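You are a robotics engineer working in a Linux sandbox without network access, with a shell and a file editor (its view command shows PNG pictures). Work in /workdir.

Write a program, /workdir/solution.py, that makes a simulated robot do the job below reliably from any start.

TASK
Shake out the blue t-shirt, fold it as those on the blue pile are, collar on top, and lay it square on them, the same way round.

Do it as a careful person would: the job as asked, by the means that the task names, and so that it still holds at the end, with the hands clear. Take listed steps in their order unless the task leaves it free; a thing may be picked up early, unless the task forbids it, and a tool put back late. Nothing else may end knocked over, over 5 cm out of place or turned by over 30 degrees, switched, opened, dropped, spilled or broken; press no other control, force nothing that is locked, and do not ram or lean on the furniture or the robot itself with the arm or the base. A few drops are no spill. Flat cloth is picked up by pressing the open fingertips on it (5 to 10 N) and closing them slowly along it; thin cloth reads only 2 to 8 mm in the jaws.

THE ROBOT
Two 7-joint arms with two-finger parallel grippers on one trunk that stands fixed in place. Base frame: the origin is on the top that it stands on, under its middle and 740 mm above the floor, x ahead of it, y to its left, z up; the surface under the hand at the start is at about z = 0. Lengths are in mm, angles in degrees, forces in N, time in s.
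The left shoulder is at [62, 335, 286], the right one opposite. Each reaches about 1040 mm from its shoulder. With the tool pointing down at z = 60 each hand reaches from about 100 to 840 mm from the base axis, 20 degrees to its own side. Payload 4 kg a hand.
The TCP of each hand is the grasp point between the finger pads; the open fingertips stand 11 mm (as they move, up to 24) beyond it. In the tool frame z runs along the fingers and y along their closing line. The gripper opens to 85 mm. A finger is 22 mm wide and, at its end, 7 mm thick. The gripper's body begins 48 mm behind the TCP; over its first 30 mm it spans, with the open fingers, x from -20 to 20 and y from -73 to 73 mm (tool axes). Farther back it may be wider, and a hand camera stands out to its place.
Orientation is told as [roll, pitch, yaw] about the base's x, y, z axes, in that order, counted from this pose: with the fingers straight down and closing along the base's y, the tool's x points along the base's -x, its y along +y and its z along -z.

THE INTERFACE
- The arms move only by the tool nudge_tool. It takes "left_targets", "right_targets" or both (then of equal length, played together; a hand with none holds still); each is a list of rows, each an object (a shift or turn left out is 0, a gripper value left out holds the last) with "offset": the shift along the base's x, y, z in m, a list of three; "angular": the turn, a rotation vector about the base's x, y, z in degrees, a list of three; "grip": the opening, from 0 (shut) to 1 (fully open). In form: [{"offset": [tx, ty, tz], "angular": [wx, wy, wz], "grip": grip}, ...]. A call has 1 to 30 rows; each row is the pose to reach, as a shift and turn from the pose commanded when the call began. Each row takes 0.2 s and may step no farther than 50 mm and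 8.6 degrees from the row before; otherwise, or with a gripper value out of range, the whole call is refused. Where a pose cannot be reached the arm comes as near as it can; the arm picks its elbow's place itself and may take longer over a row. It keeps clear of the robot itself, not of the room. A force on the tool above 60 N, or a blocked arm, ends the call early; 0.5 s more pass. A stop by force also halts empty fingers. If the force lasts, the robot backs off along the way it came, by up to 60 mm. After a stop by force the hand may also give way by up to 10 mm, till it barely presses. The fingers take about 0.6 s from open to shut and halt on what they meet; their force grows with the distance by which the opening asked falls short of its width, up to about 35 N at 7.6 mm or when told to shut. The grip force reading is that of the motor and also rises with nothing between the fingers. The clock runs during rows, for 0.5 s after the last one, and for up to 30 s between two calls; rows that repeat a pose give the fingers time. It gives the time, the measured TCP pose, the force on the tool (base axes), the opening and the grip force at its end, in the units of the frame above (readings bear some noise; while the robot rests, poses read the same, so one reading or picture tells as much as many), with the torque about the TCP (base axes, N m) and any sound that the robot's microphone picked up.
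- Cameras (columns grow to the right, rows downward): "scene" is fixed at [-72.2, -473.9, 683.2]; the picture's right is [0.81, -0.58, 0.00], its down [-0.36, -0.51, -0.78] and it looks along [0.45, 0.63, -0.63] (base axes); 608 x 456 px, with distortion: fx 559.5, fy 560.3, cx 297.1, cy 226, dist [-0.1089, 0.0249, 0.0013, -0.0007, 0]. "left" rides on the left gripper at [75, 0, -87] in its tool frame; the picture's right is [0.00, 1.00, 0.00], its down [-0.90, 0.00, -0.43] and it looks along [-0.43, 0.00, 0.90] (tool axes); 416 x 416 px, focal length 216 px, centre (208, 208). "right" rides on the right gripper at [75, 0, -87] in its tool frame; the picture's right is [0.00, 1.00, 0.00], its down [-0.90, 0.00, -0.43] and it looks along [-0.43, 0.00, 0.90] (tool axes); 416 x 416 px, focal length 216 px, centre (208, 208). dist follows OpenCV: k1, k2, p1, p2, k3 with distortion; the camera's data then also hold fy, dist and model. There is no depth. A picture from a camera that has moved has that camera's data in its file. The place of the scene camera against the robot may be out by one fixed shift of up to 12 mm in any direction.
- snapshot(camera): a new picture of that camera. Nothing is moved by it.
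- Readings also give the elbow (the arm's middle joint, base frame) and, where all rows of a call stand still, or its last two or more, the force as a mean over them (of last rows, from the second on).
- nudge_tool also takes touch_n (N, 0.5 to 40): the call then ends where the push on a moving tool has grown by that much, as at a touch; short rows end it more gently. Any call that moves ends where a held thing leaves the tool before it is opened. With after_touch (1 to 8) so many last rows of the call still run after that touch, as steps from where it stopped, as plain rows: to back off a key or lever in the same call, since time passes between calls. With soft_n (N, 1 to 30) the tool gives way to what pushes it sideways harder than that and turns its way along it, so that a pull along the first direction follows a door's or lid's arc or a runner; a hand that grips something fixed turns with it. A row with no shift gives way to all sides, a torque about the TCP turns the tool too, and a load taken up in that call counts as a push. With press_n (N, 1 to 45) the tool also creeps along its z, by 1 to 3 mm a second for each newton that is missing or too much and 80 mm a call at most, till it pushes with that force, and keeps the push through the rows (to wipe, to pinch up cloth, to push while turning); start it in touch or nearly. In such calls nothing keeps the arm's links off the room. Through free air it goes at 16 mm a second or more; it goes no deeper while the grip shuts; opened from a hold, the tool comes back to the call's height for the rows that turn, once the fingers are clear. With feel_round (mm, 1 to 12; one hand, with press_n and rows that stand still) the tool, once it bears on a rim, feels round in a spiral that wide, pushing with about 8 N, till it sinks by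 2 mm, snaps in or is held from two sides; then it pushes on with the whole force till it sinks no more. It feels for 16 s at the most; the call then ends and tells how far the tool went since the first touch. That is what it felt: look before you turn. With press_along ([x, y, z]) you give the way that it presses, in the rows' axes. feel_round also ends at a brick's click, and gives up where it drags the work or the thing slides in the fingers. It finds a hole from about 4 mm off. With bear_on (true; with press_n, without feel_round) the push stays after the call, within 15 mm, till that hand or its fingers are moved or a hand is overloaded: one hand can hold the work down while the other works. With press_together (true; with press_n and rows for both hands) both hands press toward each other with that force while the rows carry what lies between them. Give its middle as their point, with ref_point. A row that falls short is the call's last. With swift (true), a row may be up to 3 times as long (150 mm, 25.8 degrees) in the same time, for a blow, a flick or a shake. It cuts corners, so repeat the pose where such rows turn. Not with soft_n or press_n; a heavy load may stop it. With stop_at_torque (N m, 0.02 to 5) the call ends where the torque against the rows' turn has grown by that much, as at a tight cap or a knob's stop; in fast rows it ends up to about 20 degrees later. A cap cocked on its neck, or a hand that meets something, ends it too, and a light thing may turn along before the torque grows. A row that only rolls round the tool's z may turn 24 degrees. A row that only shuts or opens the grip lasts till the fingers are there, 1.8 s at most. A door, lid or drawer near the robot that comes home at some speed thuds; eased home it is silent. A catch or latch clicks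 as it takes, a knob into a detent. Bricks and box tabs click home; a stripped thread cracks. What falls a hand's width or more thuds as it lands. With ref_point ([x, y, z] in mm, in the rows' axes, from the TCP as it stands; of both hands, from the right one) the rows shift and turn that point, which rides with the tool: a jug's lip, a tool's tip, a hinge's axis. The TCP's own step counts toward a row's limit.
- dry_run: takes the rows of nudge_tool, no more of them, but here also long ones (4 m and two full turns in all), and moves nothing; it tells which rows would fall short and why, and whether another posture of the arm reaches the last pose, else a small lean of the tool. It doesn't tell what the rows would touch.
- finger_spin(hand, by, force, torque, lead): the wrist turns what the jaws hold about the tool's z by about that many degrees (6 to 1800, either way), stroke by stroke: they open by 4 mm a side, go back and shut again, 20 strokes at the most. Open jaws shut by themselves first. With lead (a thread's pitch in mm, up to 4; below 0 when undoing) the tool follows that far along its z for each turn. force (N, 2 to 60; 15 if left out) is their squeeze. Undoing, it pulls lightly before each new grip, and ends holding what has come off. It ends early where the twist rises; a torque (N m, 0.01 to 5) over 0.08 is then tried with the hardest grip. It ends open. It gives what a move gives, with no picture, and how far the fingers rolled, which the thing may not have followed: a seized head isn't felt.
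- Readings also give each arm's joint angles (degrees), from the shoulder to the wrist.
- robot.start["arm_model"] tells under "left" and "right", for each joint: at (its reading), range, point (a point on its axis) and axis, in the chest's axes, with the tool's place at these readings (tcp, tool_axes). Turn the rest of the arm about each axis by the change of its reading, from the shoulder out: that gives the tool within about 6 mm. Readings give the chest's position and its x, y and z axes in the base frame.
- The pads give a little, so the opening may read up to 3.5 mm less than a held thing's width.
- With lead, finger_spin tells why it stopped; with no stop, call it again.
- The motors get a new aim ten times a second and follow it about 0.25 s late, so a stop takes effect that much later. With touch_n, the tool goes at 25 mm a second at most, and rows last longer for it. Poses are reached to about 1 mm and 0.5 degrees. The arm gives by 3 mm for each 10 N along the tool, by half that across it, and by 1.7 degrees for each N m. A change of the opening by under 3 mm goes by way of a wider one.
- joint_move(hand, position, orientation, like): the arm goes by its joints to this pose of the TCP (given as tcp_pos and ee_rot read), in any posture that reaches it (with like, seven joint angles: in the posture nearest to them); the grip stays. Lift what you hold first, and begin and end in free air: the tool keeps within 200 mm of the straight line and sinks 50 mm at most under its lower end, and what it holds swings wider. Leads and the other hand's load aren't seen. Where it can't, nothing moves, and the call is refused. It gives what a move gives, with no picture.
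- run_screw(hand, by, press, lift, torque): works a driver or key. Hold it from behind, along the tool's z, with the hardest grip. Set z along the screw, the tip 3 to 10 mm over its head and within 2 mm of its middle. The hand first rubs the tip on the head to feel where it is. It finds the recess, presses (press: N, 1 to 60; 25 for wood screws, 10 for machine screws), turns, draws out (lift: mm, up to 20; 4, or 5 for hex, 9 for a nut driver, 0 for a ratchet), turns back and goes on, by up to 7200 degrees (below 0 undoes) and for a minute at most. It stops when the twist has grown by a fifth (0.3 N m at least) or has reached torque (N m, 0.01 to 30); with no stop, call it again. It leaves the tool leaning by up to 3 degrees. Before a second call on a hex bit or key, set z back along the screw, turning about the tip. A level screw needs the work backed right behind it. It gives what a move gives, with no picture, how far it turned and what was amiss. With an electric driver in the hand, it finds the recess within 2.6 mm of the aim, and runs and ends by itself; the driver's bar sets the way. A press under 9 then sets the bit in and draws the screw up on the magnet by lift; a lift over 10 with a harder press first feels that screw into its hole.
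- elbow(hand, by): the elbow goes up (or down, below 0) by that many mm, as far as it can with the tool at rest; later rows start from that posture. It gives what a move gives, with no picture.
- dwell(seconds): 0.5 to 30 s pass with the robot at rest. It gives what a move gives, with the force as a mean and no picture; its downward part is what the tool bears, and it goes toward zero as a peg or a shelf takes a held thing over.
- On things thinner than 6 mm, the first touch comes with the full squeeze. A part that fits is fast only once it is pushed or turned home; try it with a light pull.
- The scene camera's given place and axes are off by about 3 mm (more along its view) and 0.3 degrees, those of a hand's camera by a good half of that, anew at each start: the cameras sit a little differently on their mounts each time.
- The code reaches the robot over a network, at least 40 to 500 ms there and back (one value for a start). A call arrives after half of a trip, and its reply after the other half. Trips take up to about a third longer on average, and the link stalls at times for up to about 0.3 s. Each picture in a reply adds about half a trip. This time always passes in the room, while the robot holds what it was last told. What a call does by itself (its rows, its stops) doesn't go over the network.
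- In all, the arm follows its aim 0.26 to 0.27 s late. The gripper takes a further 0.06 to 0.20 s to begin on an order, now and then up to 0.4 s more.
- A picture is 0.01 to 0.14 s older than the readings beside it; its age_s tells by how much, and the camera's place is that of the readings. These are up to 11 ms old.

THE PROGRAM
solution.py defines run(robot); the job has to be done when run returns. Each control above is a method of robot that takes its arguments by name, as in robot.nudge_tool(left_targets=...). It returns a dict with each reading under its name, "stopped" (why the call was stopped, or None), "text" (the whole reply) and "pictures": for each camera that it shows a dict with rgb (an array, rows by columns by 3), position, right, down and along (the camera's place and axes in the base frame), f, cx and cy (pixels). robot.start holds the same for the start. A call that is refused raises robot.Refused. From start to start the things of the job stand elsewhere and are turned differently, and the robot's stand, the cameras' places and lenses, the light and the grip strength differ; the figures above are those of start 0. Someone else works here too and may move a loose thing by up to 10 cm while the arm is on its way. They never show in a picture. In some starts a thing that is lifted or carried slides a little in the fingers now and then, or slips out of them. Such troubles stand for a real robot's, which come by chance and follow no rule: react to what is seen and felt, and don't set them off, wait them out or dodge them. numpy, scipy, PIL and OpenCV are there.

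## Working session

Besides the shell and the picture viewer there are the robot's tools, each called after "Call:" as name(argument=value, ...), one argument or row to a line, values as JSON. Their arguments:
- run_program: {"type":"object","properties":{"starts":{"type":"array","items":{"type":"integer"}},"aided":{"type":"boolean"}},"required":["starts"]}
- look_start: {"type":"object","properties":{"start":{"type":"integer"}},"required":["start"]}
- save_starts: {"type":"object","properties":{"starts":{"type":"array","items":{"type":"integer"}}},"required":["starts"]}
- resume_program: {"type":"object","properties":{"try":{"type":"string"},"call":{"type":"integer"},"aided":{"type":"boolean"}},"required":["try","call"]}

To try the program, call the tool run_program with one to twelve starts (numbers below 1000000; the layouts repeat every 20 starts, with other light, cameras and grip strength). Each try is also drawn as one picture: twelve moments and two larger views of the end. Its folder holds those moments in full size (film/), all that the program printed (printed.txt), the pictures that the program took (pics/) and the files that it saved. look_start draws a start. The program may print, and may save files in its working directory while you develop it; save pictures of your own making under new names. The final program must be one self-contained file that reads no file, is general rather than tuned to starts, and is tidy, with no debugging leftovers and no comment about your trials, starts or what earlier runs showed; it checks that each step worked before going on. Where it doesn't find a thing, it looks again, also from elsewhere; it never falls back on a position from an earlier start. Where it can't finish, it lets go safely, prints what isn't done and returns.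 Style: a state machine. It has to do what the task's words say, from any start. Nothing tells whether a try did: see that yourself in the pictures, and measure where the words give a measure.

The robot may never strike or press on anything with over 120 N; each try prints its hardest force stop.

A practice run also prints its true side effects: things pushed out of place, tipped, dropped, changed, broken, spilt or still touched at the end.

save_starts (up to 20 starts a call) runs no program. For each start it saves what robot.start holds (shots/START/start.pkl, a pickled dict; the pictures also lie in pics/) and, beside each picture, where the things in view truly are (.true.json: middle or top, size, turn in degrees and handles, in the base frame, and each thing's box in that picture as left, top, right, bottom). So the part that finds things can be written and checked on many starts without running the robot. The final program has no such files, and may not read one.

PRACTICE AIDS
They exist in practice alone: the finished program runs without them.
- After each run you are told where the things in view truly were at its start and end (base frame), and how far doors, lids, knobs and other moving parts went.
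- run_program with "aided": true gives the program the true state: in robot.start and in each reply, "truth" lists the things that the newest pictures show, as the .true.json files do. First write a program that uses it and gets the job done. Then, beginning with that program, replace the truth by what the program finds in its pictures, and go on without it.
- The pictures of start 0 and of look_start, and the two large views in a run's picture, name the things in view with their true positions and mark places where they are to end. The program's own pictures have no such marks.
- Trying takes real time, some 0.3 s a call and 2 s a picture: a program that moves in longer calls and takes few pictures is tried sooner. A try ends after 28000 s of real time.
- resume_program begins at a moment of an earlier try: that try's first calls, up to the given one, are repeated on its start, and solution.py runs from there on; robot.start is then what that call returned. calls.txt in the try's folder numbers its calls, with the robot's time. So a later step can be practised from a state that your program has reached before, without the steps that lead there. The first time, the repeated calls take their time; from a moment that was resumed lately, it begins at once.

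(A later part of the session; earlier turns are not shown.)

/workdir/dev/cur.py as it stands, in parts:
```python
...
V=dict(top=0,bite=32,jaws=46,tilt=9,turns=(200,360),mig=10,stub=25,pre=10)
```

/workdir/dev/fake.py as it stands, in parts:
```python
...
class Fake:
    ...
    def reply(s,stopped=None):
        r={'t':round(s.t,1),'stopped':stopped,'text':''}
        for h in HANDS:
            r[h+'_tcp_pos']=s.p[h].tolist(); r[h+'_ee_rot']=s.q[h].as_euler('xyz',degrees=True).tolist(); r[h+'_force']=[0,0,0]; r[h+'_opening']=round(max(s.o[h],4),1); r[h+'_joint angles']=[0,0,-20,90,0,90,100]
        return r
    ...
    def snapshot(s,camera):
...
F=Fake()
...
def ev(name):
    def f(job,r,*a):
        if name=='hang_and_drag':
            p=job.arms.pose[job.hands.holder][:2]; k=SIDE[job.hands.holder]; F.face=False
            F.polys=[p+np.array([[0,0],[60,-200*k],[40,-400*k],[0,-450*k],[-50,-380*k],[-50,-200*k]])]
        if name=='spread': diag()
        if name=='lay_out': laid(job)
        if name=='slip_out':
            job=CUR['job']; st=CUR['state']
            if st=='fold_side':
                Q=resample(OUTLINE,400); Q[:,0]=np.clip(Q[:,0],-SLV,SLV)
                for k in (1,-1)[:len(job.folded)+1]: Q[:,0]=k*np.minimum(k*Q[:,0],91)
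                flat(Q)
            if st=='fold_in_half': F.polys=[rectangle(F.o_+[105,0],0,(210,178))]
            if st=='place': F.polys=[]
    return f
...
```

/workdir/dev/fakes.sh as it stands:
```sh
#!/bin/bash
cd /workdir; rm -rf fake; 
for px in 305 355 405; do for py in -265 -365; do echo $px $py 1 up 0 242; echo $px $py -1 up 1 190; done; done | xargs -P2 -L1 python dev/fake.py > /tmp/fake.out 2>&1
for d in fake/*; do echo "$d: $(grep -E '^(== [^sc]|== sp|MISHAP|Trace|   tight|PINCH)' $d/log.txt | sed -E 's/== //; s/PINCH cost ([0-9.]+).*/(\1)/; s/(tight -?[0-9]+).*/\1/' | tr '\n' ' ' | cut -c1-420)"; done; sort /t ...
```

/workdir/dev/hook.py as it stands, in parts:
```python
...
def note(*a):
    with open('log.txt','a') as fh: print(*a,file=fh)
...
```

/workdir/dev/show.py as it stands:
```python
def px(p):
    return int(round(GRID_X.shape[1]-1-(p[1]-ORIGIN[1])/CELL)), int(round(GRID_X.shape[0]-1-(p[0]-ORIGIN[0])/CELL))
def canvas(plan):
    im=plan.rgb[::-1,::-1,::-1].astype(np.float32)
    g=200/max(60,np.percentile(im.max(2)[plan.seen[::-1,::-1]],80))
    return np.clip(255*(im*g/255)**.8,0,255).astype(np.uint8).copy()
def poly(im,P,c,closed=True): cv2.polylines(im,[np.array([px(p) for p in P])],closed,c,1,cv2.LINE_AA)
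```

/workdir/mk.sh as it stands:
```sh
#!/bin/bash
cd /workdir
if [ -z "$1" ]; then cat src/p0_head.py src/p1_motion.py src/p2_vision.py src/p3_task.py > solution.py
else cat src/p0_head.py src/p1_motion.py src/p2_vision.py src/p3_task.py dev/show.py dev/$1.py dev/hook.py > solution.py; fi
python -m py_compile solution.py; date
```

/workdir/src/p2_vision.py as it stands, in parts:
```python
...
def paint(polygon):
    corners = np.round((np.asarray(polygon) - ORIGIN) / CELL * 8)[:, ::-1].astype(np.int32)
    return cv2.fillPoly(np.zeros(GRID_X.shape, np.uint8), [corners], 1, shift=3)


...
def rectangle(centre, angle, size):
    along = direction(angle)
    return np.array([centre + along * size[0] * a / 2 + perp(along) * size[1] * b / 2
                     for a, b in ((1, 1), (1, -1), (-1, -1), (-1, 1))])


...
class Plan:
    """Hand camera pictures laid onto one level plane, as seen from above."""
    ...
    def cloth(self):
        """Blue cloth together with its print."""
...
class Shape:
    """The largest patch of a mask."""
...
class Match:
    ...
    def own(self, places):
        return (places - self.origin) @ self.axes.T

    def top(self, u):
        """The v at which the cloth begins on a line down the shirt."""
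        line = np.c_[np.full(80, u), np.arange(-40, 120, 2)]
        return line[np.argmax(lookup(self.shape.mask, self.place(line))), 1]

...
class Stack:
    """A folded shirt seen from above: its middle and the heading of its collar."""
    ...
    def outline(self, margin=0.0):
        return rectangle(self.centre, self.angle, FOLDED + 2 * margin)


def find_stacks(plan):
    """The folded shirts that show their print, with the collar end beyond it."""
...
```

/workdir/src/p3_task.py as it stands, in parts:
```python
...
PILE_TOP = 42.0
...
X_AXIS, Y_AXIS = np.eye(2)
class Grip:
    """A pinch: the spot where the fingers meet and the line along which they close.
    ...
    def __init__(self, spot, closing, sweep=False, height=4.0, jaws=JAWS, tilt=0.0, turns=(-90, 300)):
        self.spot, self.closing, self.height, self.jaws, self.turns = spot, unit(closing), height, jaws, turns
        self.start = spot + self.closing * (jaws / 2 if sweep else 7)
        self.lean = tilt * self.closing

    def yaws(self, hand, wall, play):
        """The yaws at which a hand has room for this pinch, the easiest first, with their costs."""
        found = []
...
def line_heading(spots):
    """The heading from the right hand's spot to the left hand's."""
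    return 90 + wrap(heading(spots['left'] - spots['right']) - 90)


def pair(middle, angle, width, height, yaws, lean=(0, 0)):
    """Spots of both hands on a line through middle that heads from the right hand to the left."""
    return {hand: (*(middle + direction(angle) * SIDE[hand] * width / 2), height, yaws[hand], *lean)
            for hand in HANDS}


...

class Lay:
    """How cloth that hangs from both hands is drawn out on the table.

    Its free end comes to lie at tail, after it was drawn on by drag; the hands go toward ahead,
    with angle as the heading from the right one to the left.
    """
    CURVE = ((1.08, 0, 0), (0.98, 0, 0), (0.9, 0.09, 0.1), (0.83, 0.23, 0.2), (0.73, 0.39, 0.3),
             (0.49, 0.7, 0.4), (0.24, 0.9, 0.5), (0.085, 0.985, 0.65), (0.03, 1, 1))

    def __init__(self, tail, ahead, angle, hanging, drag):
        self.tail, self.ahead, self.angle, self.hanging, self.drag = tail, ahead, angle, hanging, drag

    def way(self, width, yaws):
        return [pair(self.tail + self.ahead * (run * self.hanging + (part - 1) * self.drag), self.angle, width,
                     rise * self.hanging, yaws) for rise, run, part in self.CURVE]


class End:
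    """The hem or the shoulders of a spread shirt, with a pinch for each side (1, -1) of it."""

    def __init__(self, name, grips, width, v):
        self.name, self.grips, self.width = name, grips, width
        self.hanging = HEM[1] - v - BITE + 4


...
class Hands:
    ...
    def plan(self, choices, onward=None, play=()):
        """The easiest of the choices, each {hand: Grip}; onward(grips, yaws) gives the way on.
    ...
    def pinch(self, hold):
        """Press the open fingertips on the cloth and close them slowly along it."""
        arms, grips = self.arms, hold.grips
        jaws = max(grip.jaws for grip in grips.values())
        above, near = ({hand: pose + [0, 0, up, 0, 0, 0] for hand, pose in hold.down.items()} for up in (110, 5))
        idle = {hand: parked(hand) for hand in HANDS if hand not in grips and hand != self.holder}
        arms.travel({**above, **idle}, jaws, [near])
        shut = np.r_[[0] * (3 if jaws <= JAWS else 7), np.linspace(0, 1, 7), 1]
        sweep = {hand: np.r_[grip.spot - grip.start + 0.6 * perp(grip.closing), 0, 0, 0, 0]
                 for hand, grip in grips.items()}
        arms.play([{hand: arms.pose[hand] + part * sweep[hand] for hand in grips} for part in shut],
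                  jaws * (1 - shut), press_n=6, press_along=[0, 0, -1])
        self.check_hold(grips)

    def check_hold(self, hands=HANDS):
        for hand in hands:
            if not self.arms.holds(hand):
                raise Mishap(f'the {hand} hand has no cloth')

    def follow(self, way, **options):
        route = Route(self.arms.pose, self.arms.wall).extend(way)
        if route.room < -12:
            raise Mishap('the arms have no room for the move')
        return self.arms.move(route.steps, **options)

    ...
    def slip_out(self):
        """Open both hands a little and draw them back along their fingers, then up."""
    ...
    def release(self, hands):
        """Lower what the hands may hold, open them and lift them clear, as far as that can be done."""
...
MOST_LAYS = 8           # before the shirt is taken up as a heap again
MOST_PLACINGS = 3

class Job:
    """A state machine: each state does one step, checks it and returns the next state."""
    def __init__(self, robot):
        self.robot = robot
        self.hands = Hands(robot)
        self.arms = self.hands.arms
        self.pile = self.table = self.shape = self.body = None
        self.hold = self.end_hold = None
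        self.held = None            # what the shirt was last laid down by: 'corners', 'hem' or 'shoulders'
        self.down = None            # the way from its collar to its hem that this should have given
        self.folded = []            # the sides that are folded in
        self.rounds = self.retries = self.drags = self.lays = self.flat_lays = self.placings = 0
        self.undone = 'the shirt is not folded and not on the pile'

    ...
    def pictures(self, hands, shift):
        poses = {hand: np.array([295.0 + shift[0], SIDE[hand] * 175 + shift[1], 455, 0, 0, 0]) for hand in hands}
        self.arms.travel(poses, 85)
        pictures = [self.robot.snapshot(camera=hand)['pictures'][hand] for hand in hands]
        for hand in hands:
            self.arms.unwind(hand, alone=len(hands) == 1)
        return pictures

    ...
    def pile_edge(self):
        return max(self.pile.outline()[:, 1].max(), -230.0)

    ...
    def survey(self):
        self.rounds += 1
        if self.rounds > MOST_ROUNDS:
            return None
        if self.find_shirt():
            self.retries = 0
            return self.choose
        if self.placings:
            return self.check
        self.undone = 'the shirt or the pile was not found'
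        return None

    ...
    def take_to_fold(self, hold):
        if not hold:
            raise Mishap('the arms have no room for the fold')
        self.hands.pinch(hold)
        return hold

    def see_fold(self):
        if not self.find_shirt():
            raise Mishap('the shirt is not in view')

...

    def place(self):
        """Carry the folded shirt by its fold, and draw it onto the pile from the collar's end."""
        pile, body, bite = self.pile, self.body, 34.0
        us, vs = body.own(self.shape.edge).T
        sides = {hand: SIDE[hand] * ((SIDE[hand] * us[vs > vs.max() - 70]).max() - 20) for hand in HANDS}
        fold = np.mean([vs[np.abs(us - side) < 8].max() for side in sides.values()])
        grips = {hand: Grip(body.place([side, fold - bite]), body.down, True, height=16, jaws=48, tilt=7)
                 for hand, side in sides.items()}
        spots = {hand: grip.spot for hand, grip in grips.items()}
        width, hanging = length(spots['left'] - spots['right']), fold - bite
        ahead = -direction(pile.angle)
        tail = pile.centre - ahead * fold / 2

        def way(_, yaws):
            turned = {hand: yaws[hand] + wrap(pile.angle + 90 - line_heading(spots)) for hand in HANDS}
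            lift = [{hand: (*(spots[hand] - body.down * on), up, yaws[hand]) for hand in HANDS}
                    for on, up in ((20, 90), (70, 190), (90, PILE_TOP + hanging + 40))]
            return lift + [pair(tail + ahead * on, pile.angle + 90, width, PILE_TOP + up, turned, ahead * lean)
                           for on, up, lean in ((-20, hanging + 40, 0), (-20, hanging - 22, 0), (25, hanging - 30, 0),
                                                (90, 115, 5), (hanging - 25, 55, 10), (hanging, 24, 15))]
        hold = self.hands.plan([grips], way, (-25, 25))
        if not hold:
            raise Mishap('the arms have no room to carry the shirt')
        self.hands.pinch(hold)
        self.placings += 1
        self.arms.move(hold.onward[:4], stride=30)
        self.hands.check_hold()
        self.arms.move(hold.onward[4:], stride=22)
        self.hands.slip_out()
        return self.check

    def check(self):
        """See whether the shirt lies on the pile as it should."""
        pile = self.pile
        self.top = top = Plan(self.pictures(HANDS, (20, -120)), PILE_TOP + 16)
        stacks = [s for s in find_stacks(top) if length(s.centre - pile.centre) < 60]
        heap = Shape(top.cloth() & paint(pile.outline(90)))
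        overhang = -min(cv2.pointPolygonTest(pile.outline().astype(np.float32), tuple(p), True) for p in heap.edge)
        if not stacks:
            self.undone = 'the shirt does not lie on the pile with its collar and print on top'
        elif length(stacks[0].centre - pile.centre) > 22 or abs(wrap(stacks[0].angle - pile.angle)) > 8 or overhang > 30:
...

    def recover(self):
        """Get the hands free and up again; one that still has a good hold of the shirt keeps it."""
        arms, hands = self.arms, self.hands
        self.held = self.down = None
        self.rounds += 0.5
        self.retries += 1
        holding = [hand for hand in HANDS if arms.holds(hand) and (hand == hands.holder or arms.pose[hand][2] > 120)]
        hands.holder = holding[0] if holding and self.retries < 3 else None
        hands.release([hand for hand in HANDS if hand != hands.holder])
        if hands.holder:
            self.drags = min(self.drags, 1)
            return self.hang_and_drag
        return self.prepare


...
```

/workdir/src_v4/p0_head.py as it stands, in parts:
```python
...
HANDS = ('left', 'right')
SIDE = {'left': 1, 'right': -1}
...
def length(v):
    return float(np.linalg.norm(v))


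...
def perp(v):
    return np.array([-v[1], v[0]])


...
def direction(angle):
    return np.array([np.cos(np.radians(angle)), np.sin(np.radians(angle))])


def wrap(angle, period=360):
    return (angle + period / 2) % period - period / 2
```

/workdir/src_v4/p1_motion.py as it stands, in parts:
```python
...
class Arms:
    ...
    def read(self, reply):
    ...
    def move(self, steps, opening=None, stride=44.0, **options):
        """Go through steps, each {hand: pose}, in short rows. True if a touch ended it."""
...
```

```bash
cd /workdir; for d in runs/014_* runs/010_* runs/009_start28; do echo $d; awk '/^== /{st=$2" "$3} /nudge[0-9]+P/{match($0,/L [-0-9]+ [-0-9]+ [-0-9]+/); l=substr($0,RSTART,RLENGTH); split(l,a," "); match($0,/R [-0-9]+ [-0-9]+ [-0-9]+/); r=substr($0,RSTART,RLENGTH); split(r,b," "); n=split($0,p," o="); split(p[2],x," "); split(p[3],y," "); if (st !~ /take_tail|pick_up|take_corn/) printf "%s z%s/%s o%s/%s; ", st,a[4],b[4],x[1],y[1]}' $d/log.txt | cut -c1-900; echo; done; ls runs/014_start56/pics | head -80 | tr '\n' ' '
```

```text
runs/014_start50
lay_out shoulders z28/28 o2.3/3.3; fold_side  z26/28 o4.3/2.0; fold_side  z27/28 o4.0/2.3; fold_in_half  z28/28 o3.8/3.1; place  z34/33 o6.4/7.6; take_back  z353/75 o50.4/0.0; take_back  z353/84 o50.4/0.0; take_back  z352/83 o50.5/0.0; take_back  z353/86 o50.5/0.0; take_back  z353/85 o50.3/0.0; take_back  z354/85 o50.4/0.1; 

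runs/014_start51
lay_out shoulders z26/27 o2.6/3.9; lay_out hem z27/29 o4.4/3.0; fold_side  z27/30 o2.7/4.0; fold_side  z26/29 o3.3/6.0; fold_in_half  z27/27 o3.6/3.3; lay_out hem z27/26 o2.9/4.1; lay_out shoulders z27/27 o5.7/4.5; fold_side  z28/30 o2.3/4.8; fold_side  z29/28 o4.9/3.9; fold_in_half  z28/28 o3.4/3.4; 

runs/014_start54
lay_out shoulders z28/28 o2.3/2.5; lay_out hem z27/26 o2.5/6.2; lay_out shoulders z28/26 o4.7/5.5; fold_side  z27/29 o2.1/3.2; fold_side  z26/28 o2.3/2.9; fold_in_half  z29/29 o2.5/3.5; place  z33/32 o7.1/8.8; take_back  z354/76 o50.2/2.2; 

runs/014_start55
lay_out shoulders z27/26 o3.9/4.7; lay_out hem z26/28 o4.3/3.7; fold_side  z28/30 o4.1/5.5; fold_side  z26/28 o1.9/4.7; fold_in_half  z27/28 o3.2/3.5; 

runs/014_start56
lay_out shoulders z28/26 o3.6/4.2; fold_side  z27/29 o3.1/2.9; fold_side  z26/27 o2.9/4.1; fold_in_half  z29/28 o2.7/3.3; place  z32/31 o7.0/6.9; take_back  z354/82 o50.3/0.0; take_back  z357/88 o50.4/0.0; take_back  z355/86 o50.3/0.0; take_back  z355/82 o50.4/0.2; take_back  z354/86 o50.2/0.1; take_back  z353/83 o50.0/0.0; 

runs/014_start59

runs/010_start41
choose  z26/29 o2.3/2.6; lay_out hem z31/28 o3.8/5.3; lay_out shoulders z28/28 o2.2/2.5; lay_out hem z29/28 o4.1/4.6; lay_out shoulders z28/28 o3.9/3.8; lay_out hem z27/28 o5.3/4.8; fold_side  z27/28 o2.7/4.7; fold_side  z29/27 o4.3/5.6; fold_in_half  z29/34 o5.5/4.4; choose  z28/26 o5.3/3.5; 

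runs/010_start42
choose  z28/27 o5.1/2.3; lay_out shoulders z29/27 o7.0/4.7; choose  z29/26 o5.1/3.4; lay_out hem z27/26 o4.5/4.8; lay_out shoulders z26/27 o4.7/4.6; 

runs/010_start43
lay_out shoulders z27/28 o4.2/5.5; lay_out shoulders z26/26 o4.7/2.0; lay_out hem z28/28 o3.8/6.3; lay_out shoulders z27/27 o4.7/4.1; lay_out hem z27/27 o6.3/4.7; lay_out shoulders z26/27 o3.1/5.2; 

runs/010_start44
choose  z31/29 o4.0/4.8; choose  z26/29 o2.5/6.3; choose  z26/29 o2.8/6.0; choose  z26/31 o2.6/4.8; 

runs/010_start47
choose  z30/26 o5.2/3.1; lay_out shoulders z27/28 o2.0/4.8; lay_out hem z26/27 o4.4/5.2; lay_out shoulders z28/29 o2.1/4.1; fold_side  z28/29 o4.6/3.5; fold_side  z28/29 o5.0/4.6; fold_in_half  z30/30 o5.3/6.5; place  z33/31 o9.0/7.0; take_back  z356/76 o50.4/2.8; 

runs/010_start49
choose  z28/28 o2.1/6.3; lay_out shoulders z28/28 o4.1/4.8; choose  z26/28 o3.3/6.1; choose  z28/29 o5.8/5.2; choose  z27/28 o4.0/6.2; choose  z26/28 o3.8/5.6; 

runs/009_start28
lay_out  z27/27 o2.0/2.9; lay_out  z26/28 o6.9/5.0; fold_side  z28/29 o2.8/5.6; fold_side  z28/27 o6.1/7.0; fold_in_half  z31/28 o2.7/2.4; place  z36/35 o4.5/5.8; 

000_left.json 000_left.png 000_right.json 000_right.png 000_scene.json 000_scene.png 002_left.json 002_left.png 003_right.json 003_right.png 016_right.json 016_right.png 029_left.json 029_left.png 044_left.json 044_left.png 045_right.json 045_right.png 061_left.json 061_left.png 062_right.json 062_right.png 076_left.json 076_left.png 077_right.json 077_right.png 086_left.json 086_left.png 087_right.json 087_right.png 097_left.json 097_left.png 098_right.json 098_right.png 104_scene.json 104_scene.png 106_scene.json 106_scene.png 110_left.json 110_left.png 111_right.json 111_right.png 115_scene.json 115_scene.png 117_scene.json 117_scene.png 119_left.json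 119_left.png 120_right.json 120_right.png 123_left.json 123_left.png 124_right.json 124_right.png 140_left.json 140_left.png 141_right.json 141_right.png 143_left.json 143_left.png 144_right.json 144_right.png 146_left.json 146_left.png 147_right.json 147_right.png 150_left.json 150_left.png 151_right.json 151_right.png 153_left.json 153_left.png 154_right.json 154_right.png 165_left.json 165_left.png 166_right.json 166_right.png 168_left.json 168_left.png 
```

```bash
cd /workdir; cp -r src src_v5a; python - <<'E'
import re
p='src/p3_task.py'; s=open(p).read()
a=s.index('class Lay:'); b=s.index('class End:')
s=s[:a]+'''class Lay:
    """How cloth that hangs from both hands is drawn out on a surface at the height level.

    Its free end comes to lie at tail, after it was drawn on by drag; the hands go toward ahead,
    with angle as the heading from the right one to the left.
    """
    CURVE = ((1.08, 0, 0), (0.98, 0, 0), (0.9, 0.09, 0.1), (0.83, 0.23, 0.2), (0.73, 0.39, 0.3),
             (0.49, 0.7, 0.4), (0.24, 0.9, 0.5), (0.085, 0.985, 0.65), (0.03, 1, 1))

    def __init__(self, tail, ahead, angle, hanging, drag, level=0.0):
        self.tail, self.ahead, self.angle, self.hanging = tail, ahead, angle, hanging
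        self.drag, self.level = drag, level

    def way(self, width, yaws, lean=0.0):
        return [pair(self.tail + self.ahead * (run * self.hanging + (part - 1) * self.drag), self.angle, width,
                     self.level + rise * self.hanging, yaws, self.ahead * lean * part)
                for rise, run, part in self.CURVE]


'''+s[b:]
s=s.replace('''        self.lean = tilt * self.closing

''','''        self.lean = tilt * self.closing
        self.sink = max((jaws - 10) / 2 * np.sin(np.radians(tilt)) - 3, 0)

''')
s=s.replace('''0.6 * perp(grip.closing), 0, 0, 0, 0]''','''0.6 * perp(grip.closing), -grip.sink, 0, 0, 0]''')
a=s.index('    def place(self):'); b=s.index('    def recover(self):')
s=s[:a]+'''    def place(self):
        """Carry the folded shirt by its fold, and draw it onto the pile from the collar's end."""
        pile, body, hands = self.pile, self.body, self.hands
        us, vs = body.own(self.shape.edge).T
        sides = {hand: SIDE[hand] * ((SIDE[hand] * us[vs > vs.max() - 70]).max() - 22) for hand in HANDS}
        fold = np.mean([vs[np.abs(us - side) < 8].max() for side in sides.values()])
        grips = {hand: Grip(body.place([side, fold - 18]), body.down, False, 12, 44, tilt=24, turns=(-90, 360))
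                 for hand, side in sides.items()}
        spots = {hand: grip.spot for hand, grip in grips.items()}
        ahead = -direction(pile.angle)
        lay = Lay(pile.centre - ahead * (fold + 10) / 2, ahead, pile.angle + 90, fold - 10, 18, PILE_TOP + 12)

        def way(_, yaws):
            turned = {hand: yaws[hand] + wrap(lay.angle - line_heading(spots)) for hand in HANDS}
            width, clear = length(spots['left'] - spots['right']), lay.level + lay.hanging + 45
            lift = [{hand: (*(spots[hand] - body.down * on), up, yaws[hand]) for hand in HANDS}
                    for on, up in ((20, 90), (70, 190), (90, clear))]
            return lift + [pair(lay.tail - ahead * lay.drag, lay.angle, width, clear, turned)] + lay.way(width, turned, 15)
        hold = self.take_to_fold(hands.plan([grips], way, (-25, 25)))
        self.arms.move(hold.onward[:4], stride=30)
        hands.check_hold()
        self.placed = True
        self.arms.move(hold.onward[4:], stride=22)
        hands.slip_out()
        return self.check

    def check(self):
        """See whether the shirt lies on the pile as it should."""
        pile = self.pile
        self.top = top = Plan(self.pictures(HANDS, (20, -120)), PILE_TOP + 16)
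        stacks = [s for s in find_stacks(top) if length(s.centre - pile.centre) < 70]
        heap = Shape(top.cloth() & paint(pile.outline(90)))
        overhang = -min(cv2.pointPolygonTest(pile.outline().astype(np.float32), tuple(p), True) for p in heap.edge)
        if not stacks:
            self.undone = 'the shirt does not lie on the pile with its collar and print on top'
        elif length(stacks[0].centre - pile.centre) > 42 or abs(wrap(stacks[0].angle - pile.angle)) > 9 or overhang > 28:
            self.undone = 'the shirt does not lie square on the pile'
        else:
            self.undone = None
        return self.take_back if self.undone and self.takings < MOST_TAKINGS else None

    def take_back(self):
        """Lift the shirt off the pile, to fold it anew."""
        print(f'To be done again: {self.undone}.')
        self.takings += 1
        spot = self.pile.centre + direction(self.pile.angle + 90) * 55
        grip = Grip(spot, direction(self.pile.angle), height=PILE_TOP + 14, jaws=50)
        hold = self.hands.plan([{'right': grip}], play=(-45, 45, 90))
        if not hold:
            return None
        self.hands.pinch(hold)
        self.hands.holder, self.drags, self.rounds, self.flat_lays = 'right', 0, 0, 0
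        self.hands.follow([{'right': (*spot, 400, hold.yaws['right'])}])
        return self.hang_and_drag

'''+s[b:]
s=s.replace('MOST_PLACINGS = 3','MOST_TAKINGS = 2        # of the shirt back off the pile')
s=s.replace("self.lays = self.flat_lays = self.placings = 0\n","self.lays = self.flat_lays = self.takings = 0\n        self.placed = False\n")
s=s.replace("        if self.placings:\n","        if self.placed:\n")
open(p,'w').write(s)
E
cat > dev/e4.py <<'E'
LIMIT=620; MISHAPS=6
SHOT_STATES=('fold_in_half','place')
VS={'A':dict(bite=32,jaws=46,tilt=9,sweep=True,mig=15),
    'B':dict(bite=20,jaws=34,tilt=14,sweep=True,mig=5),
    'C':dict(bite=24,jaws=31,tilt=0,sweep=False,mig=22),
    'D':dict(bite=18,jaws=44,tilt=24,sweep=False,mig=5),
    'E':dict(bite=28,jaws=46,tilt=20,sweep=True,mig=5)}
ORDERS=['DBEA','BDCE','EDBC','DECB','BEDA','EBAD']
def variant(): note('VARIANT',K,ORDERS[K%6],time.ctime())
def carry(self,out,V,target,level,flip):
    hands=self.hands; shape=self.shape
    axes=np.array([perp(out),out]); us,vs=(shape.edge@axes.T).T
    k=1 if flip else -1
    sides={h:k*SIDE[h]*((k*SIDE[h]*us[vs>vs.max()-70]).max()-22) for h in HANDS}
    folds={h:vs[np.abs(us-s)<8].max() for h,s in sides.items()}
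    fold=np.mean(list(folds.values())); total=fold-vs.min()
    if flip: total=fold-self.body.origin@out
    note('NOTE carry',V,'folds',np.round(list(folds.values())),'total',round(total))
    grips={h:Grip(np.array([s,(fold if flip else folds[h])-V['bite']])@axes,out,V['sweep'],12,V['jaws'],tilt=V['tilt'],turns=(200,360) if level==12 else (-90,360)) for h,s in sides.items()}
    spots={h:g.spot for h,g in grips.items()}
    ahead=-direction(target.angle); total+=V['mig']*(1 if flip else -.5)
    lay=Lay(target.centre-ahead*total/2,ahead,target.angle+90,total-15,18,level)
    def way(_,yaws):
        turned={h:yaws[h]+wrap(lay.angle-line_heading(spots)) for h in HANDS}
        width,clear=length(spots['left']-spots['right']),lay.level+lay.hanging+45
        lift=[{h:(*(spots[h]-out*on),up,yaws[h]) for h in HANDS} for on,up in ((20,90),(70,190),(90,clear))]
        return lift+[pair(lay.tail-ahead*lay.drag,lay.angle,width,clear,turned)]+lay.way(width,turned,15)
    hold=hands.plan([grips],way,(-25,25))
    if not hold:
        for g in grips.values(): g.turns=(-90,360)
        hold=hands.plan([grips],way,(-25,25))
    self.take_to_fold(hold)
    note('WAY',[{h:p.round().tolist() for h,p in st.items()} for st in hold.onward[2::3]])
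    for c in HANDS: self.robot.snapshot(camera=c)
    self.arms.move(hold.onward[:4],stride=30); hands.check_hold()
    for c in HANDS: self.robot.snapshot(camera=c)
    self.arms.move(hold.onward[4:],stride=22); hands.slip_out()
def place(self):
    order=ORDERS[K%6]; bed=Stack(np.array([min(self.arms.wall-175,400.),max(self.pile_edge()+200,60)]),0.)
    carry(self,self.body.down,VS[order[0]],bed,12,True)
    for i,v in enumerate(order[1:]):
        self.see_fold()
        last=i==2 or self.arms.reply['t']>520
        if last: self.placed=True
        try: carry(self,-X_AXIS,VS[v],self.pile if last else bed,PILE_TOP+12 if last else 12,False)
        except Mishap as e:
            note('MISHAP carry',e); self.hands.release(HANDS)
            if last: raise SystemExit
        if last: break
    self.check(); self.undone='test'
    if K%2==0: self.take_back(); self.robot.snapshot(camera='scene'); self.hands.check_hold(['right'])
    raise SystemExit
Job.place=place
E
./mk.sh e4; sed -i 's/o_+\[105,0\],0,(210,178))\]/o_+[105,0],0,(210,178))]/' dev/fake.py; python - <<'E'
p='/workdir/dev/fake.py'; s=open(p).read()
s=s.replace("if st=='place': F.polys=[]","if st=='place': m=(F.p['left']+F.p['right'])/2; F.polys=[] if m[1]<-200 else [rectangle(m[:2]+[90,0],0,(210,178))]")
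open(p,'w').write(s)
E
time dev/fakes.sh; grep -h -A30 "== place" fake/f305_265_1_up_start0/log.txt | grep -E "PINCH|WAY|NOTE|tight" | cut -c1-600
```

```text
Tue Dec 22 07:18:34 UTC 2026
fake/f305_265_-1_up_start1: prepare lay_out shoulders 0 (3.5) lay_out hem 90 (12.5) fold_side (13.4) fold_side (13.0) fold_in_half (188.1)    tight 7 place (175.0) (39.5) (131.5) (187.8) 
fake/f305_265_1_up_start0: prepare lay_out shoulders 180 (9.9) lay_out hem 90 (20.7) fold_side (14.1) fold_side (15.6) fold_in_half (188.0)    tight 7 place (177.3) (148.1) (155.8) (176.4) take_back (0.2) 
fake/f305_365_-1_up_start1: prepare lay_out shoulders 0 (3.9) lay_out hem 90 (12.5) fold_side (11.8) fold_side (11.0) fold_in_half (180.3) place (178.9) (40.2) (133.0) (209.3) 
fake/f305_365_1_up_start0: prepare lay_out shoulders 180 (6.1) lay_out hem 90 (14.7) fold_side (12.9) fold_side (13.8) fold_in_half (181.0) place (182.0) (149.1) (155.8) (194.7) take_back (1.0) 
fake/f355_265_-1_up_start1: prepare lay_out shoulders 0 (4.5) lay_out hem 90 (6.5) fold_side (6.4) fold_side (6.0) fold_in_half (146.6) place (139.5) (113.5) (95.7) (54.5) 
fake/f355_265_1_up_start0: prepare lay_out shoulders 180 (11.2) lay_out hem 90 (12.5) fold_side (6.0) fold_side (7.5) fold_in_half (146.0) place (141.4) (108.5) (110.4) (42.8) take_back (0.2) 
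fake/f355_365_-1_up_start1: prepare lay_out shoulders 0 (4.7) lay_out hem 90 (5.6) fold_side (6.1) fold_side (6.0) fold_in_half (144.4) place (142.2) (115.0) (95.7) (54.5) 
fake/f355_365_1_up_start0: prepare lay_out shoulders 180 (7.2) lay_out hem 90 (8.5) fold_side (6.5) fold_side (6.0) fold_in_half (144.5) place (144.6) (108.5) (110.4) (43.2) take_back (0.2) 
fake/f405_265_-1_up_start1: prepare lay_out shoulders 0 (5.1) lay_out hem 90 (4.9) fold_side (5.5) fold_side (4.6) fold_in_half (129.2) place (114.8) (103.7) (87.9) (129.5) 
fake/f405_265_1_up_start0: prepare lay_out shoulders 180 (12.1) lay_out hem 90 (10.1) fold_side (5.1) fold_side (5.8) fold_in_half (129.4) place (117.0) (96.9) (101.1) (41.1) take_back (0.2) 
fake/f405_365_-1_up_start1: prepare lay_out shoulders 0 (5.4) lay_out hem 90 (4.8) fold_side (5.3) fold_side (4.8) fold_in_half (127.9) place (115.9) (103.7) (87.9) (149.2) 
fake/f405_365_1_up_start0: prepare lay_out shoulders 180 (7.3) lay_out hem 90 (7.4) fold_side (5.4) fold_side (4.9) fold_in_half (127.9) place (118.1) (96.9) (101.1) (44.2) take_back (0.2) 
      6 To be done again: test.
NOTE carry {'bite': 18, 'jaws': 44, 'tilt': 24, 'sweep': False, 'mig': 5} folds [271. 272.] total 211
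PINCH cost 177.3 {'left': [261.0, 154.0, 12.0, 24.0, 7.0, 270.0], 'right': [261.0, 20.0, 12.0, 24.0, -7.0, -270.0]}
WAY [{'left': [164.0, 154.0, 258.0, 10.0, 10.0, 270.0], 'right': [164.0, 20.0, 258.0, 10.0, -10.0, -270.0]}, {'left': [471.0, 127.0, 209.0, -30.0, 10.0, 270.0], 'right': [471.0, -7.0, 209.0, -30.0, -10.0, -270.0]}, {'left': [387.0, 127.0, 158.0, -10.0, 10.0, 270.0], 'right': [387.0, -7.0, 158.0, -10.0, -10.0, -270.0]}, {'left': [261.0, 127.0, 29.0, 10.0, 10.0, 270.0], 'right': [261.0, -7.0, 29.0, -10.0, 0.0, -270.0]}]
NOTE carry {'bite': 20, 'jaws': 34, 'tilt': 14, 'sweep': True, 'mig': 5} folds [-238. -238.] total 210
PINCH cost 148.1 {'left': [241.0, 132.0, 12.0, -14.0, -7.0, 270.0], 'right': [241.0, -2.0, 12.0, -14.0, -14.0, -270.0]}
WAY [{'left': [348.0, 132.0, 250.0, 0.0, 0.0, 270.0], 'right': [348.0, -2.0, 250.0, -20.0, -10.0, -270.0]}, {'left': [467.0, 127.0, 201.0, -20.0, 10.0, 270.0], 'right': [467.0, -7.0, 201.0, -20.0, -10.0, -270.0]}, {'left': [386.0, 127.0, 153.0, -10.0, 10.0, 270.0], 'right': [386.0, -7.0, 153.0, -10.0, -10.0, -270.0]}, {'left': [265.0, 127.0, 28.0, 10.0, 10.0, 270.0], 'right': [265.0, -7.0, 28.0, -10.0, 0.0, -270.0]}]
NOTE carry {'bite': 28, 'jaws': 46, 'tilt': 20, 'sweep': True, 'mig': 5} folds [-242. -242.] total 210
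PINCH cost 155.8 {'left': [247.0, 132.0, 12.0, -20.0, -7.0, 270.0], 'right': [247.0, -2.0, 12.0, -20.0, -14.0, -270.0]}
WAY [{'left': [360.0, 132.0, 250.0, 0.0, 0.0, 270.0], 'right': [360.0, -2.0, 250.0, -10.0, -20.0, -270.0]}, {'left': [467.0, 127.0, 201.0, -20.0, 10.0, 270.0], 'right': [467.0, -7.0, 201.0, -20.0, -10.0, -270.0]}, {'left': [386.0, 127.0, 153.0, -10.0, 10.0, 270.0], 'right': [386.0, -7.0, 153.0, -10.0, -10.0, -270.0]}, {'left': [265.0, 127.0, 28.0, 10.0, 10.0, 270.0], 'right': [265.0, -7.0, 28.0, -10.0, 0.0, -270.0]}]
real	1m40.081s
user	3m3.529s
sys	0m11.101s
```

```bash
cd /workdir; for k in 51 55; do grep -A12 "== fold_in_half" runs/014_start$k/log.txt | head -14 | cut -c1-250; done; diff src_v4/p1_motion.py src/p1_motion.py
```

```text
== fold_in_half
PINCH cost 123.5 {'left': [529.0, 114.0, 8.0, 1.0, 11.0, 314.0], 'right': [527.0, -41.0, 8.0, 1.0, -11.0, -316.0]}
74 [fold_in_half] nudge23 t=208.3 w=7 c=0.8 | L 412 147 309 r 5 2 157 F -0 -0 0 o=37.4 q -4 14 -34 93 3 73 -7 | R 410 -112 309 r -5 2 -158 F 0 0 1 o=38.3 q 41 13 16 92 -9 74 -1
75 [fold_in_half] nudge26 t=214.2 w=9 c=0.0 | L 529 119 36 r -8 -7 -45 F 0 -1 -0 o=37.4 q 17 45 -1 95 -16 38 -139 | R 527 -45 35 r 8 -7 44 F 0 0 0 o=38.3 q 48 52 37 91 -51 53 -123
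76 [fold_in_half] nudge11P t=217.6 w=39 c=0.0 | L 516 105 27 r -8 -7 -45 F 0 -0 6 o=3.6 q 19 45 -1 97 -17 35 -140 | R 516 -30 27 r 8 -7 44 F 0 -0 5 o=3.3 q 49 52 36 92 -52 51 -124
78 [fold_in_half] nudge22 t=222.7 w=66 c=0.0 | L 190 107 47 r -7 -7 -135 F 0 0 0 o=3.4 q 33 31 -22 135 9 22 -106 | R 184 -26 48 r -7 -7 134 F -0 0 -0 o=2.8 q 66 28 3 137 -43 8 -68
80 [fold_in_half] nudge11 t=225.7 w=33 c=0.0 | L 188 108 177 r -7 -7 -135 F -0 1 1 o=30.5 q 24 10 -30 125 -4 51 -96 | R 183 -26 177 r -7 -7 134 F -0 0 0 o=30.2 q 92 8 32 128 -15 38 -96
81 [fold_in_half] nudge23 t=230.9 w=5 c=0.0 | L 264 154 388 r 2 1 68 F 0 0 0 o=85.0 q 13 -5 -23 96 -4 90 77 | R 262 -130 387 r 1 3 -68 F 0 -0 -1 o=85.1 q 97 -10 46 98 5 86 59
82 [fold_in_half] nudge10 t=233.5 w=2 c=0.0 | L 295 175 478 r 0 0 0 F 0 1 -0 o=85.0 q 15 -3 -16 78 -1 105 148 | R 295 -175 479 r 0 -0 -0 F -0 -1 -0 o=85.1 q 116 -14 62 79 13 107 128
85 [fold_in_half] nudge3 t=234.9 w=1 c=0.0 | L 295 175 477 r 0 0 0 F -0 -1 0 o=85.0 q 15 -3 -17 78 -1 105 148 | R 239 -250 423 r 0 -0 -0 F -1 -1 0 o=85.1 q 104 -30 38 99 19 104 115
86 [fold_in_half] joint0 t=239.6 w=4 c=0.0 | L 295 175 477 r 0 0 0 F -1 1 0 o=85.0 q 15 -3 -17 78 -1 105 148 | R 240 -250 424 r 0 -0 -0 F 0 0 -0 o=85.1 q 17 -16 -4 98 -1 98 159
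LOOK 9 call 86 wall 626.0 pile (array([ 404., -314.]), 1.4) area 40712.0
== choose
--
== fold_in_half
PINCH cost 210.1 {'left': [492.0, 177.0, 8.0, -22.0, 36.0, 312.0], 'right': [495.0, 14.0, 8.0, -20.0, -29.0, -318.0]}
100 [fold_in_half] nudge23 t=271.1 w=6 c=0.7 | L 361 220 280 r 12 17 158 F -0 -1 0 o=37.6 q -10 -5 -12 121 -23 55 34 | R 393 -85 308 r -10 14 -160 F 1 0 0 o=38.5 q 24 4 -7 105 -8 55 -6
101 [fold_in_half] nudge26 t=277.5 w=7 c=0.0 | L 483 192 28 r -10 -42 -44 F -0 1 -0 o=37.6 q -9 47 -2 131 -113 41 -12 | R 486 3 33 r 9 -35 39 F -0 -0 -0 o=38.5 q -6 61 -54 120 -50 -30 -101
102 [fold_in_half] nudge11P t=280.3 w=30 c=0.0 | L 471 181 27 r -9 -42 -44 F 1 2 6 o=3.2 q -6 48 -1 134 -118 43 -7 | R 474 18 28 r 9 -35 40 F -1 -1 6 o=3.5 q -4 63 -55 121 -48 -34 -103
104 [fold_in_half] nudge29 t=287.9 w=81 c=0.0 | L 90 173 46 r -15 13 -139 F 0 0 -0 o=2.6 q 84 31 2 140 2 29 -127 | R 92 45 39 r 41 -31 120 F 0 -0 -0 o=3.6 q 50 55 -6 103 -39 61 -72
106 [fold_in_half] nudge11 t=295.9 w=62 c=0.0 | L 90 172 175 r -15 14 -139 F -0 -0 1 o=29.8 q 85 8 2 131 2 61 -127 | R 91 47 170 r 41 -31 120 F 0 -0 1 o=30.1 q 50 39 -6 102 -37 75 -83
107 [fold_in_half] nudge23 t=301.1 w=3 c=0.0 | L 229 175 382 r 2 -6 72 F 0 0 -0 o=85.1 q 80 -10 26 101 8 93 54 | R 230 -104 381 r -15 5 -75 F -0 0 0 o=85.1 q 18 5 -25 91 -9 96 63
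108 [fold_in_half] nudge11 t=303.9 w=2 c=0.0 | L 294 175 478 r -0 0 0 F 0 -1 0 o=85.1 q 88 -7 47 79 5 105 140 | R 295 -176 477 r 0 -0 -0 F 0 0 -1 o=85.1 q 12 -3 -20 78 -1 105 148
111 [fold_in_half] nudge3 t=305.5 w=1 c=0.0 | L 240 251 423 r 0 -0 -0 F 0 -1 -0 o=85.1 q 87 -24 34 99 14 101 127 | R 294 -175 476 r 0 -0 -0 F -0 -1 0 o=85.1 q 12 -3 -20 78 -1 105 148
112 [fold_in_half] joint0 t=309.3 w=3 c=0.0 | L 240 250 423 r 0 0 -0 F -1 1 -0 o=85.1 q 18 -16 -4 98 -1 98 159 | R 295 -175 476 r 0 -0 -0 F -0 0 0 o=85.1 q 12 -3 -20 78 -1 105 148
LOOK 11 call 112 wall 526.0 pile (array([ 302., -264.]), 1.9) area 40500.0
== choose
```

```bash
cd /workdir; sed -i 's/turns=(200,360) if level==12 else/turns=(200,360) if level==12 or K%4<2 else/' dev/e4.py; ./mk.sh e4; cp -r src src_v5
```

```text
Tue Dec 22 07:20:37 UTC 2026
```

Call:
run_program(
  starts=[60,79,62,69,64,65],
)

```text
start 60: the program ran to its end; ended at 625 s after 203 calls; force stops 1, the hardest at 60 N; side effects: none; picture: runs/016_start60/film.png
truly, at the start (base frame, mm): blue t-shirt middle [160.0, 24.0, 22.0]; folded blue t-shirt middle [355.0, -315.0, 31.0], turned -89.0 degrees; folded blue t-shirt middle [365.0, -310.0, 10.0], turned -91.0 degrees
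truly, at the end (base frame, mm): blue t-shirt middle [202.0, 14.0, 14.0]; folded blue t-shirt middle [355.0, -315.0, 31.0], turned -89.0 degrees; folded blue t-shirt middle [365.0, -310.0, 10.0], turned -91.0 degrees
fold_in_half: stopped in row 22 (right hand): the force on the tool passed its limit at 60 N (the readings are from after the stop); the commanded pose is now the measured one

start 79: the program ran to its end; ended at 626 s after 214 calls; force stops 0; side effects: none; picture: runs/016_start79/film.png
truly, at the start (base frame, mm): blue t-shirt middle [137.0, 121.0, 22.0]; folded blue t-shirt middle [305.0, -265.0, 31.0], turned -89.0 degrees; folded blue t-shirt middle [315.0, -261.0, 10.0], turned -91.0 degrees
truly, at the end (base frame, mm): blue t-shirt middle [271.0, 59.0, 6.0]; folded blue t-shirt middle [305.0, -265.0, 31.0], turned -89.0 degrees; folded blue t-shirt middle [315.0, -261.0, 10.0], turned -91.0 degrees
fold_in_half: the left hand fell short by 109 mm

start 62: the program ran to its end; ended at 410 s after 161 calls; force stops 0; side effects: child tee is still touched; picture: runs/016_start62/film.png
truly, at the start (base frame, mm): blue t-shirt middle [153.0, 86.0, 22.0]; folded blue t-shirt middle [405.0, -265.0, 31.0], turned -89.0 degrees; folded blue t-shirt middle [415.0, -260.0, 10.0], turned -91.0 degrees
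truly, at the end (base frame, mm): blue t-shirt middle [398.0, -229.0, 255.0]; folded blue t-shirt middle [405.0, -265.0, 31.0], turned -89.0 degrees; folded blue t-shirt middle [415.0, -260.0, 10.0], turned -91.0 degrees
To be done again: test.

start 69: the program ran to its end; ended at 622 s after 222 calls; force stops 0; side effects: none; picture: runs/016_start69/film.png
truly, at the start (base frame, mm): blue t-shirt middle [44.0, 134.0, 22.0]; folded blue t-shirt middle [305.0, -265.0, 31.0], turned -89.0 degrees; folded blue t-shirt middle [315.0, -261.0, 10.0], turned -91.0 degrees; yellow napkin middle [221.0, 698.0, 14.0]
truly, at the end (base frame, mm): blue t-shirt middle [290.0, 98.0, 4.0]
fold_in_half: the left hand fell short by 110 mm

start 64: the program ran to its end; ended at 488 s after 183 calls; force stops 0; side effects: child tee is still touched; picture: runs/016_start64/film.png
truly, at the start (base frame, mm): blue t-shirt middle [204.0, 63.0, 22.0]; folded blue t-shirt middle [405.0, -365.0, 31.0], turned -89.0 degrees; folded blue t-shirt middle [415.0, -360.0, 10.0], turned -91.0 degrees
truly, at the end (base frame, mm): blue t-shirt middle [402.0, -325.0, 253.0]; yellow napkin middle [320.0, 598.0, 14.0]; folded blue t-shirt middle [405.0, -365.0, 31.0], turned -89.0 degrees; folded blue t-shirt middle [415.0, -360.0, 10.0], turned -91.0 degrees
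To be done again: test.

start 65: the program ran to its end; ended at 431 s after 156 calls; force stops 0; side effects: none; picture: runs/016_start65/film.png
truly, at the start (base frame, mm): blue t-shirt middle [216.0, 73.0, 22.0]; folded blue t-shirt middle [405.0, -315.0, 31.0], turned -89.0 degrees; folded blue t-shirt middle [415.0, -310.0, 10.0], turned -91.0 degrees
truly, at the end (base frame, mm): blue t-shirt middle [386.0, 64.0, 11.0]; folded blue t-shirt middle [405.0, -315.0, 31.0], turned -89.0 degrees; folded blue t-shirt middle [415.0, -310.0, 10.0], turned -91.0 degrees
```

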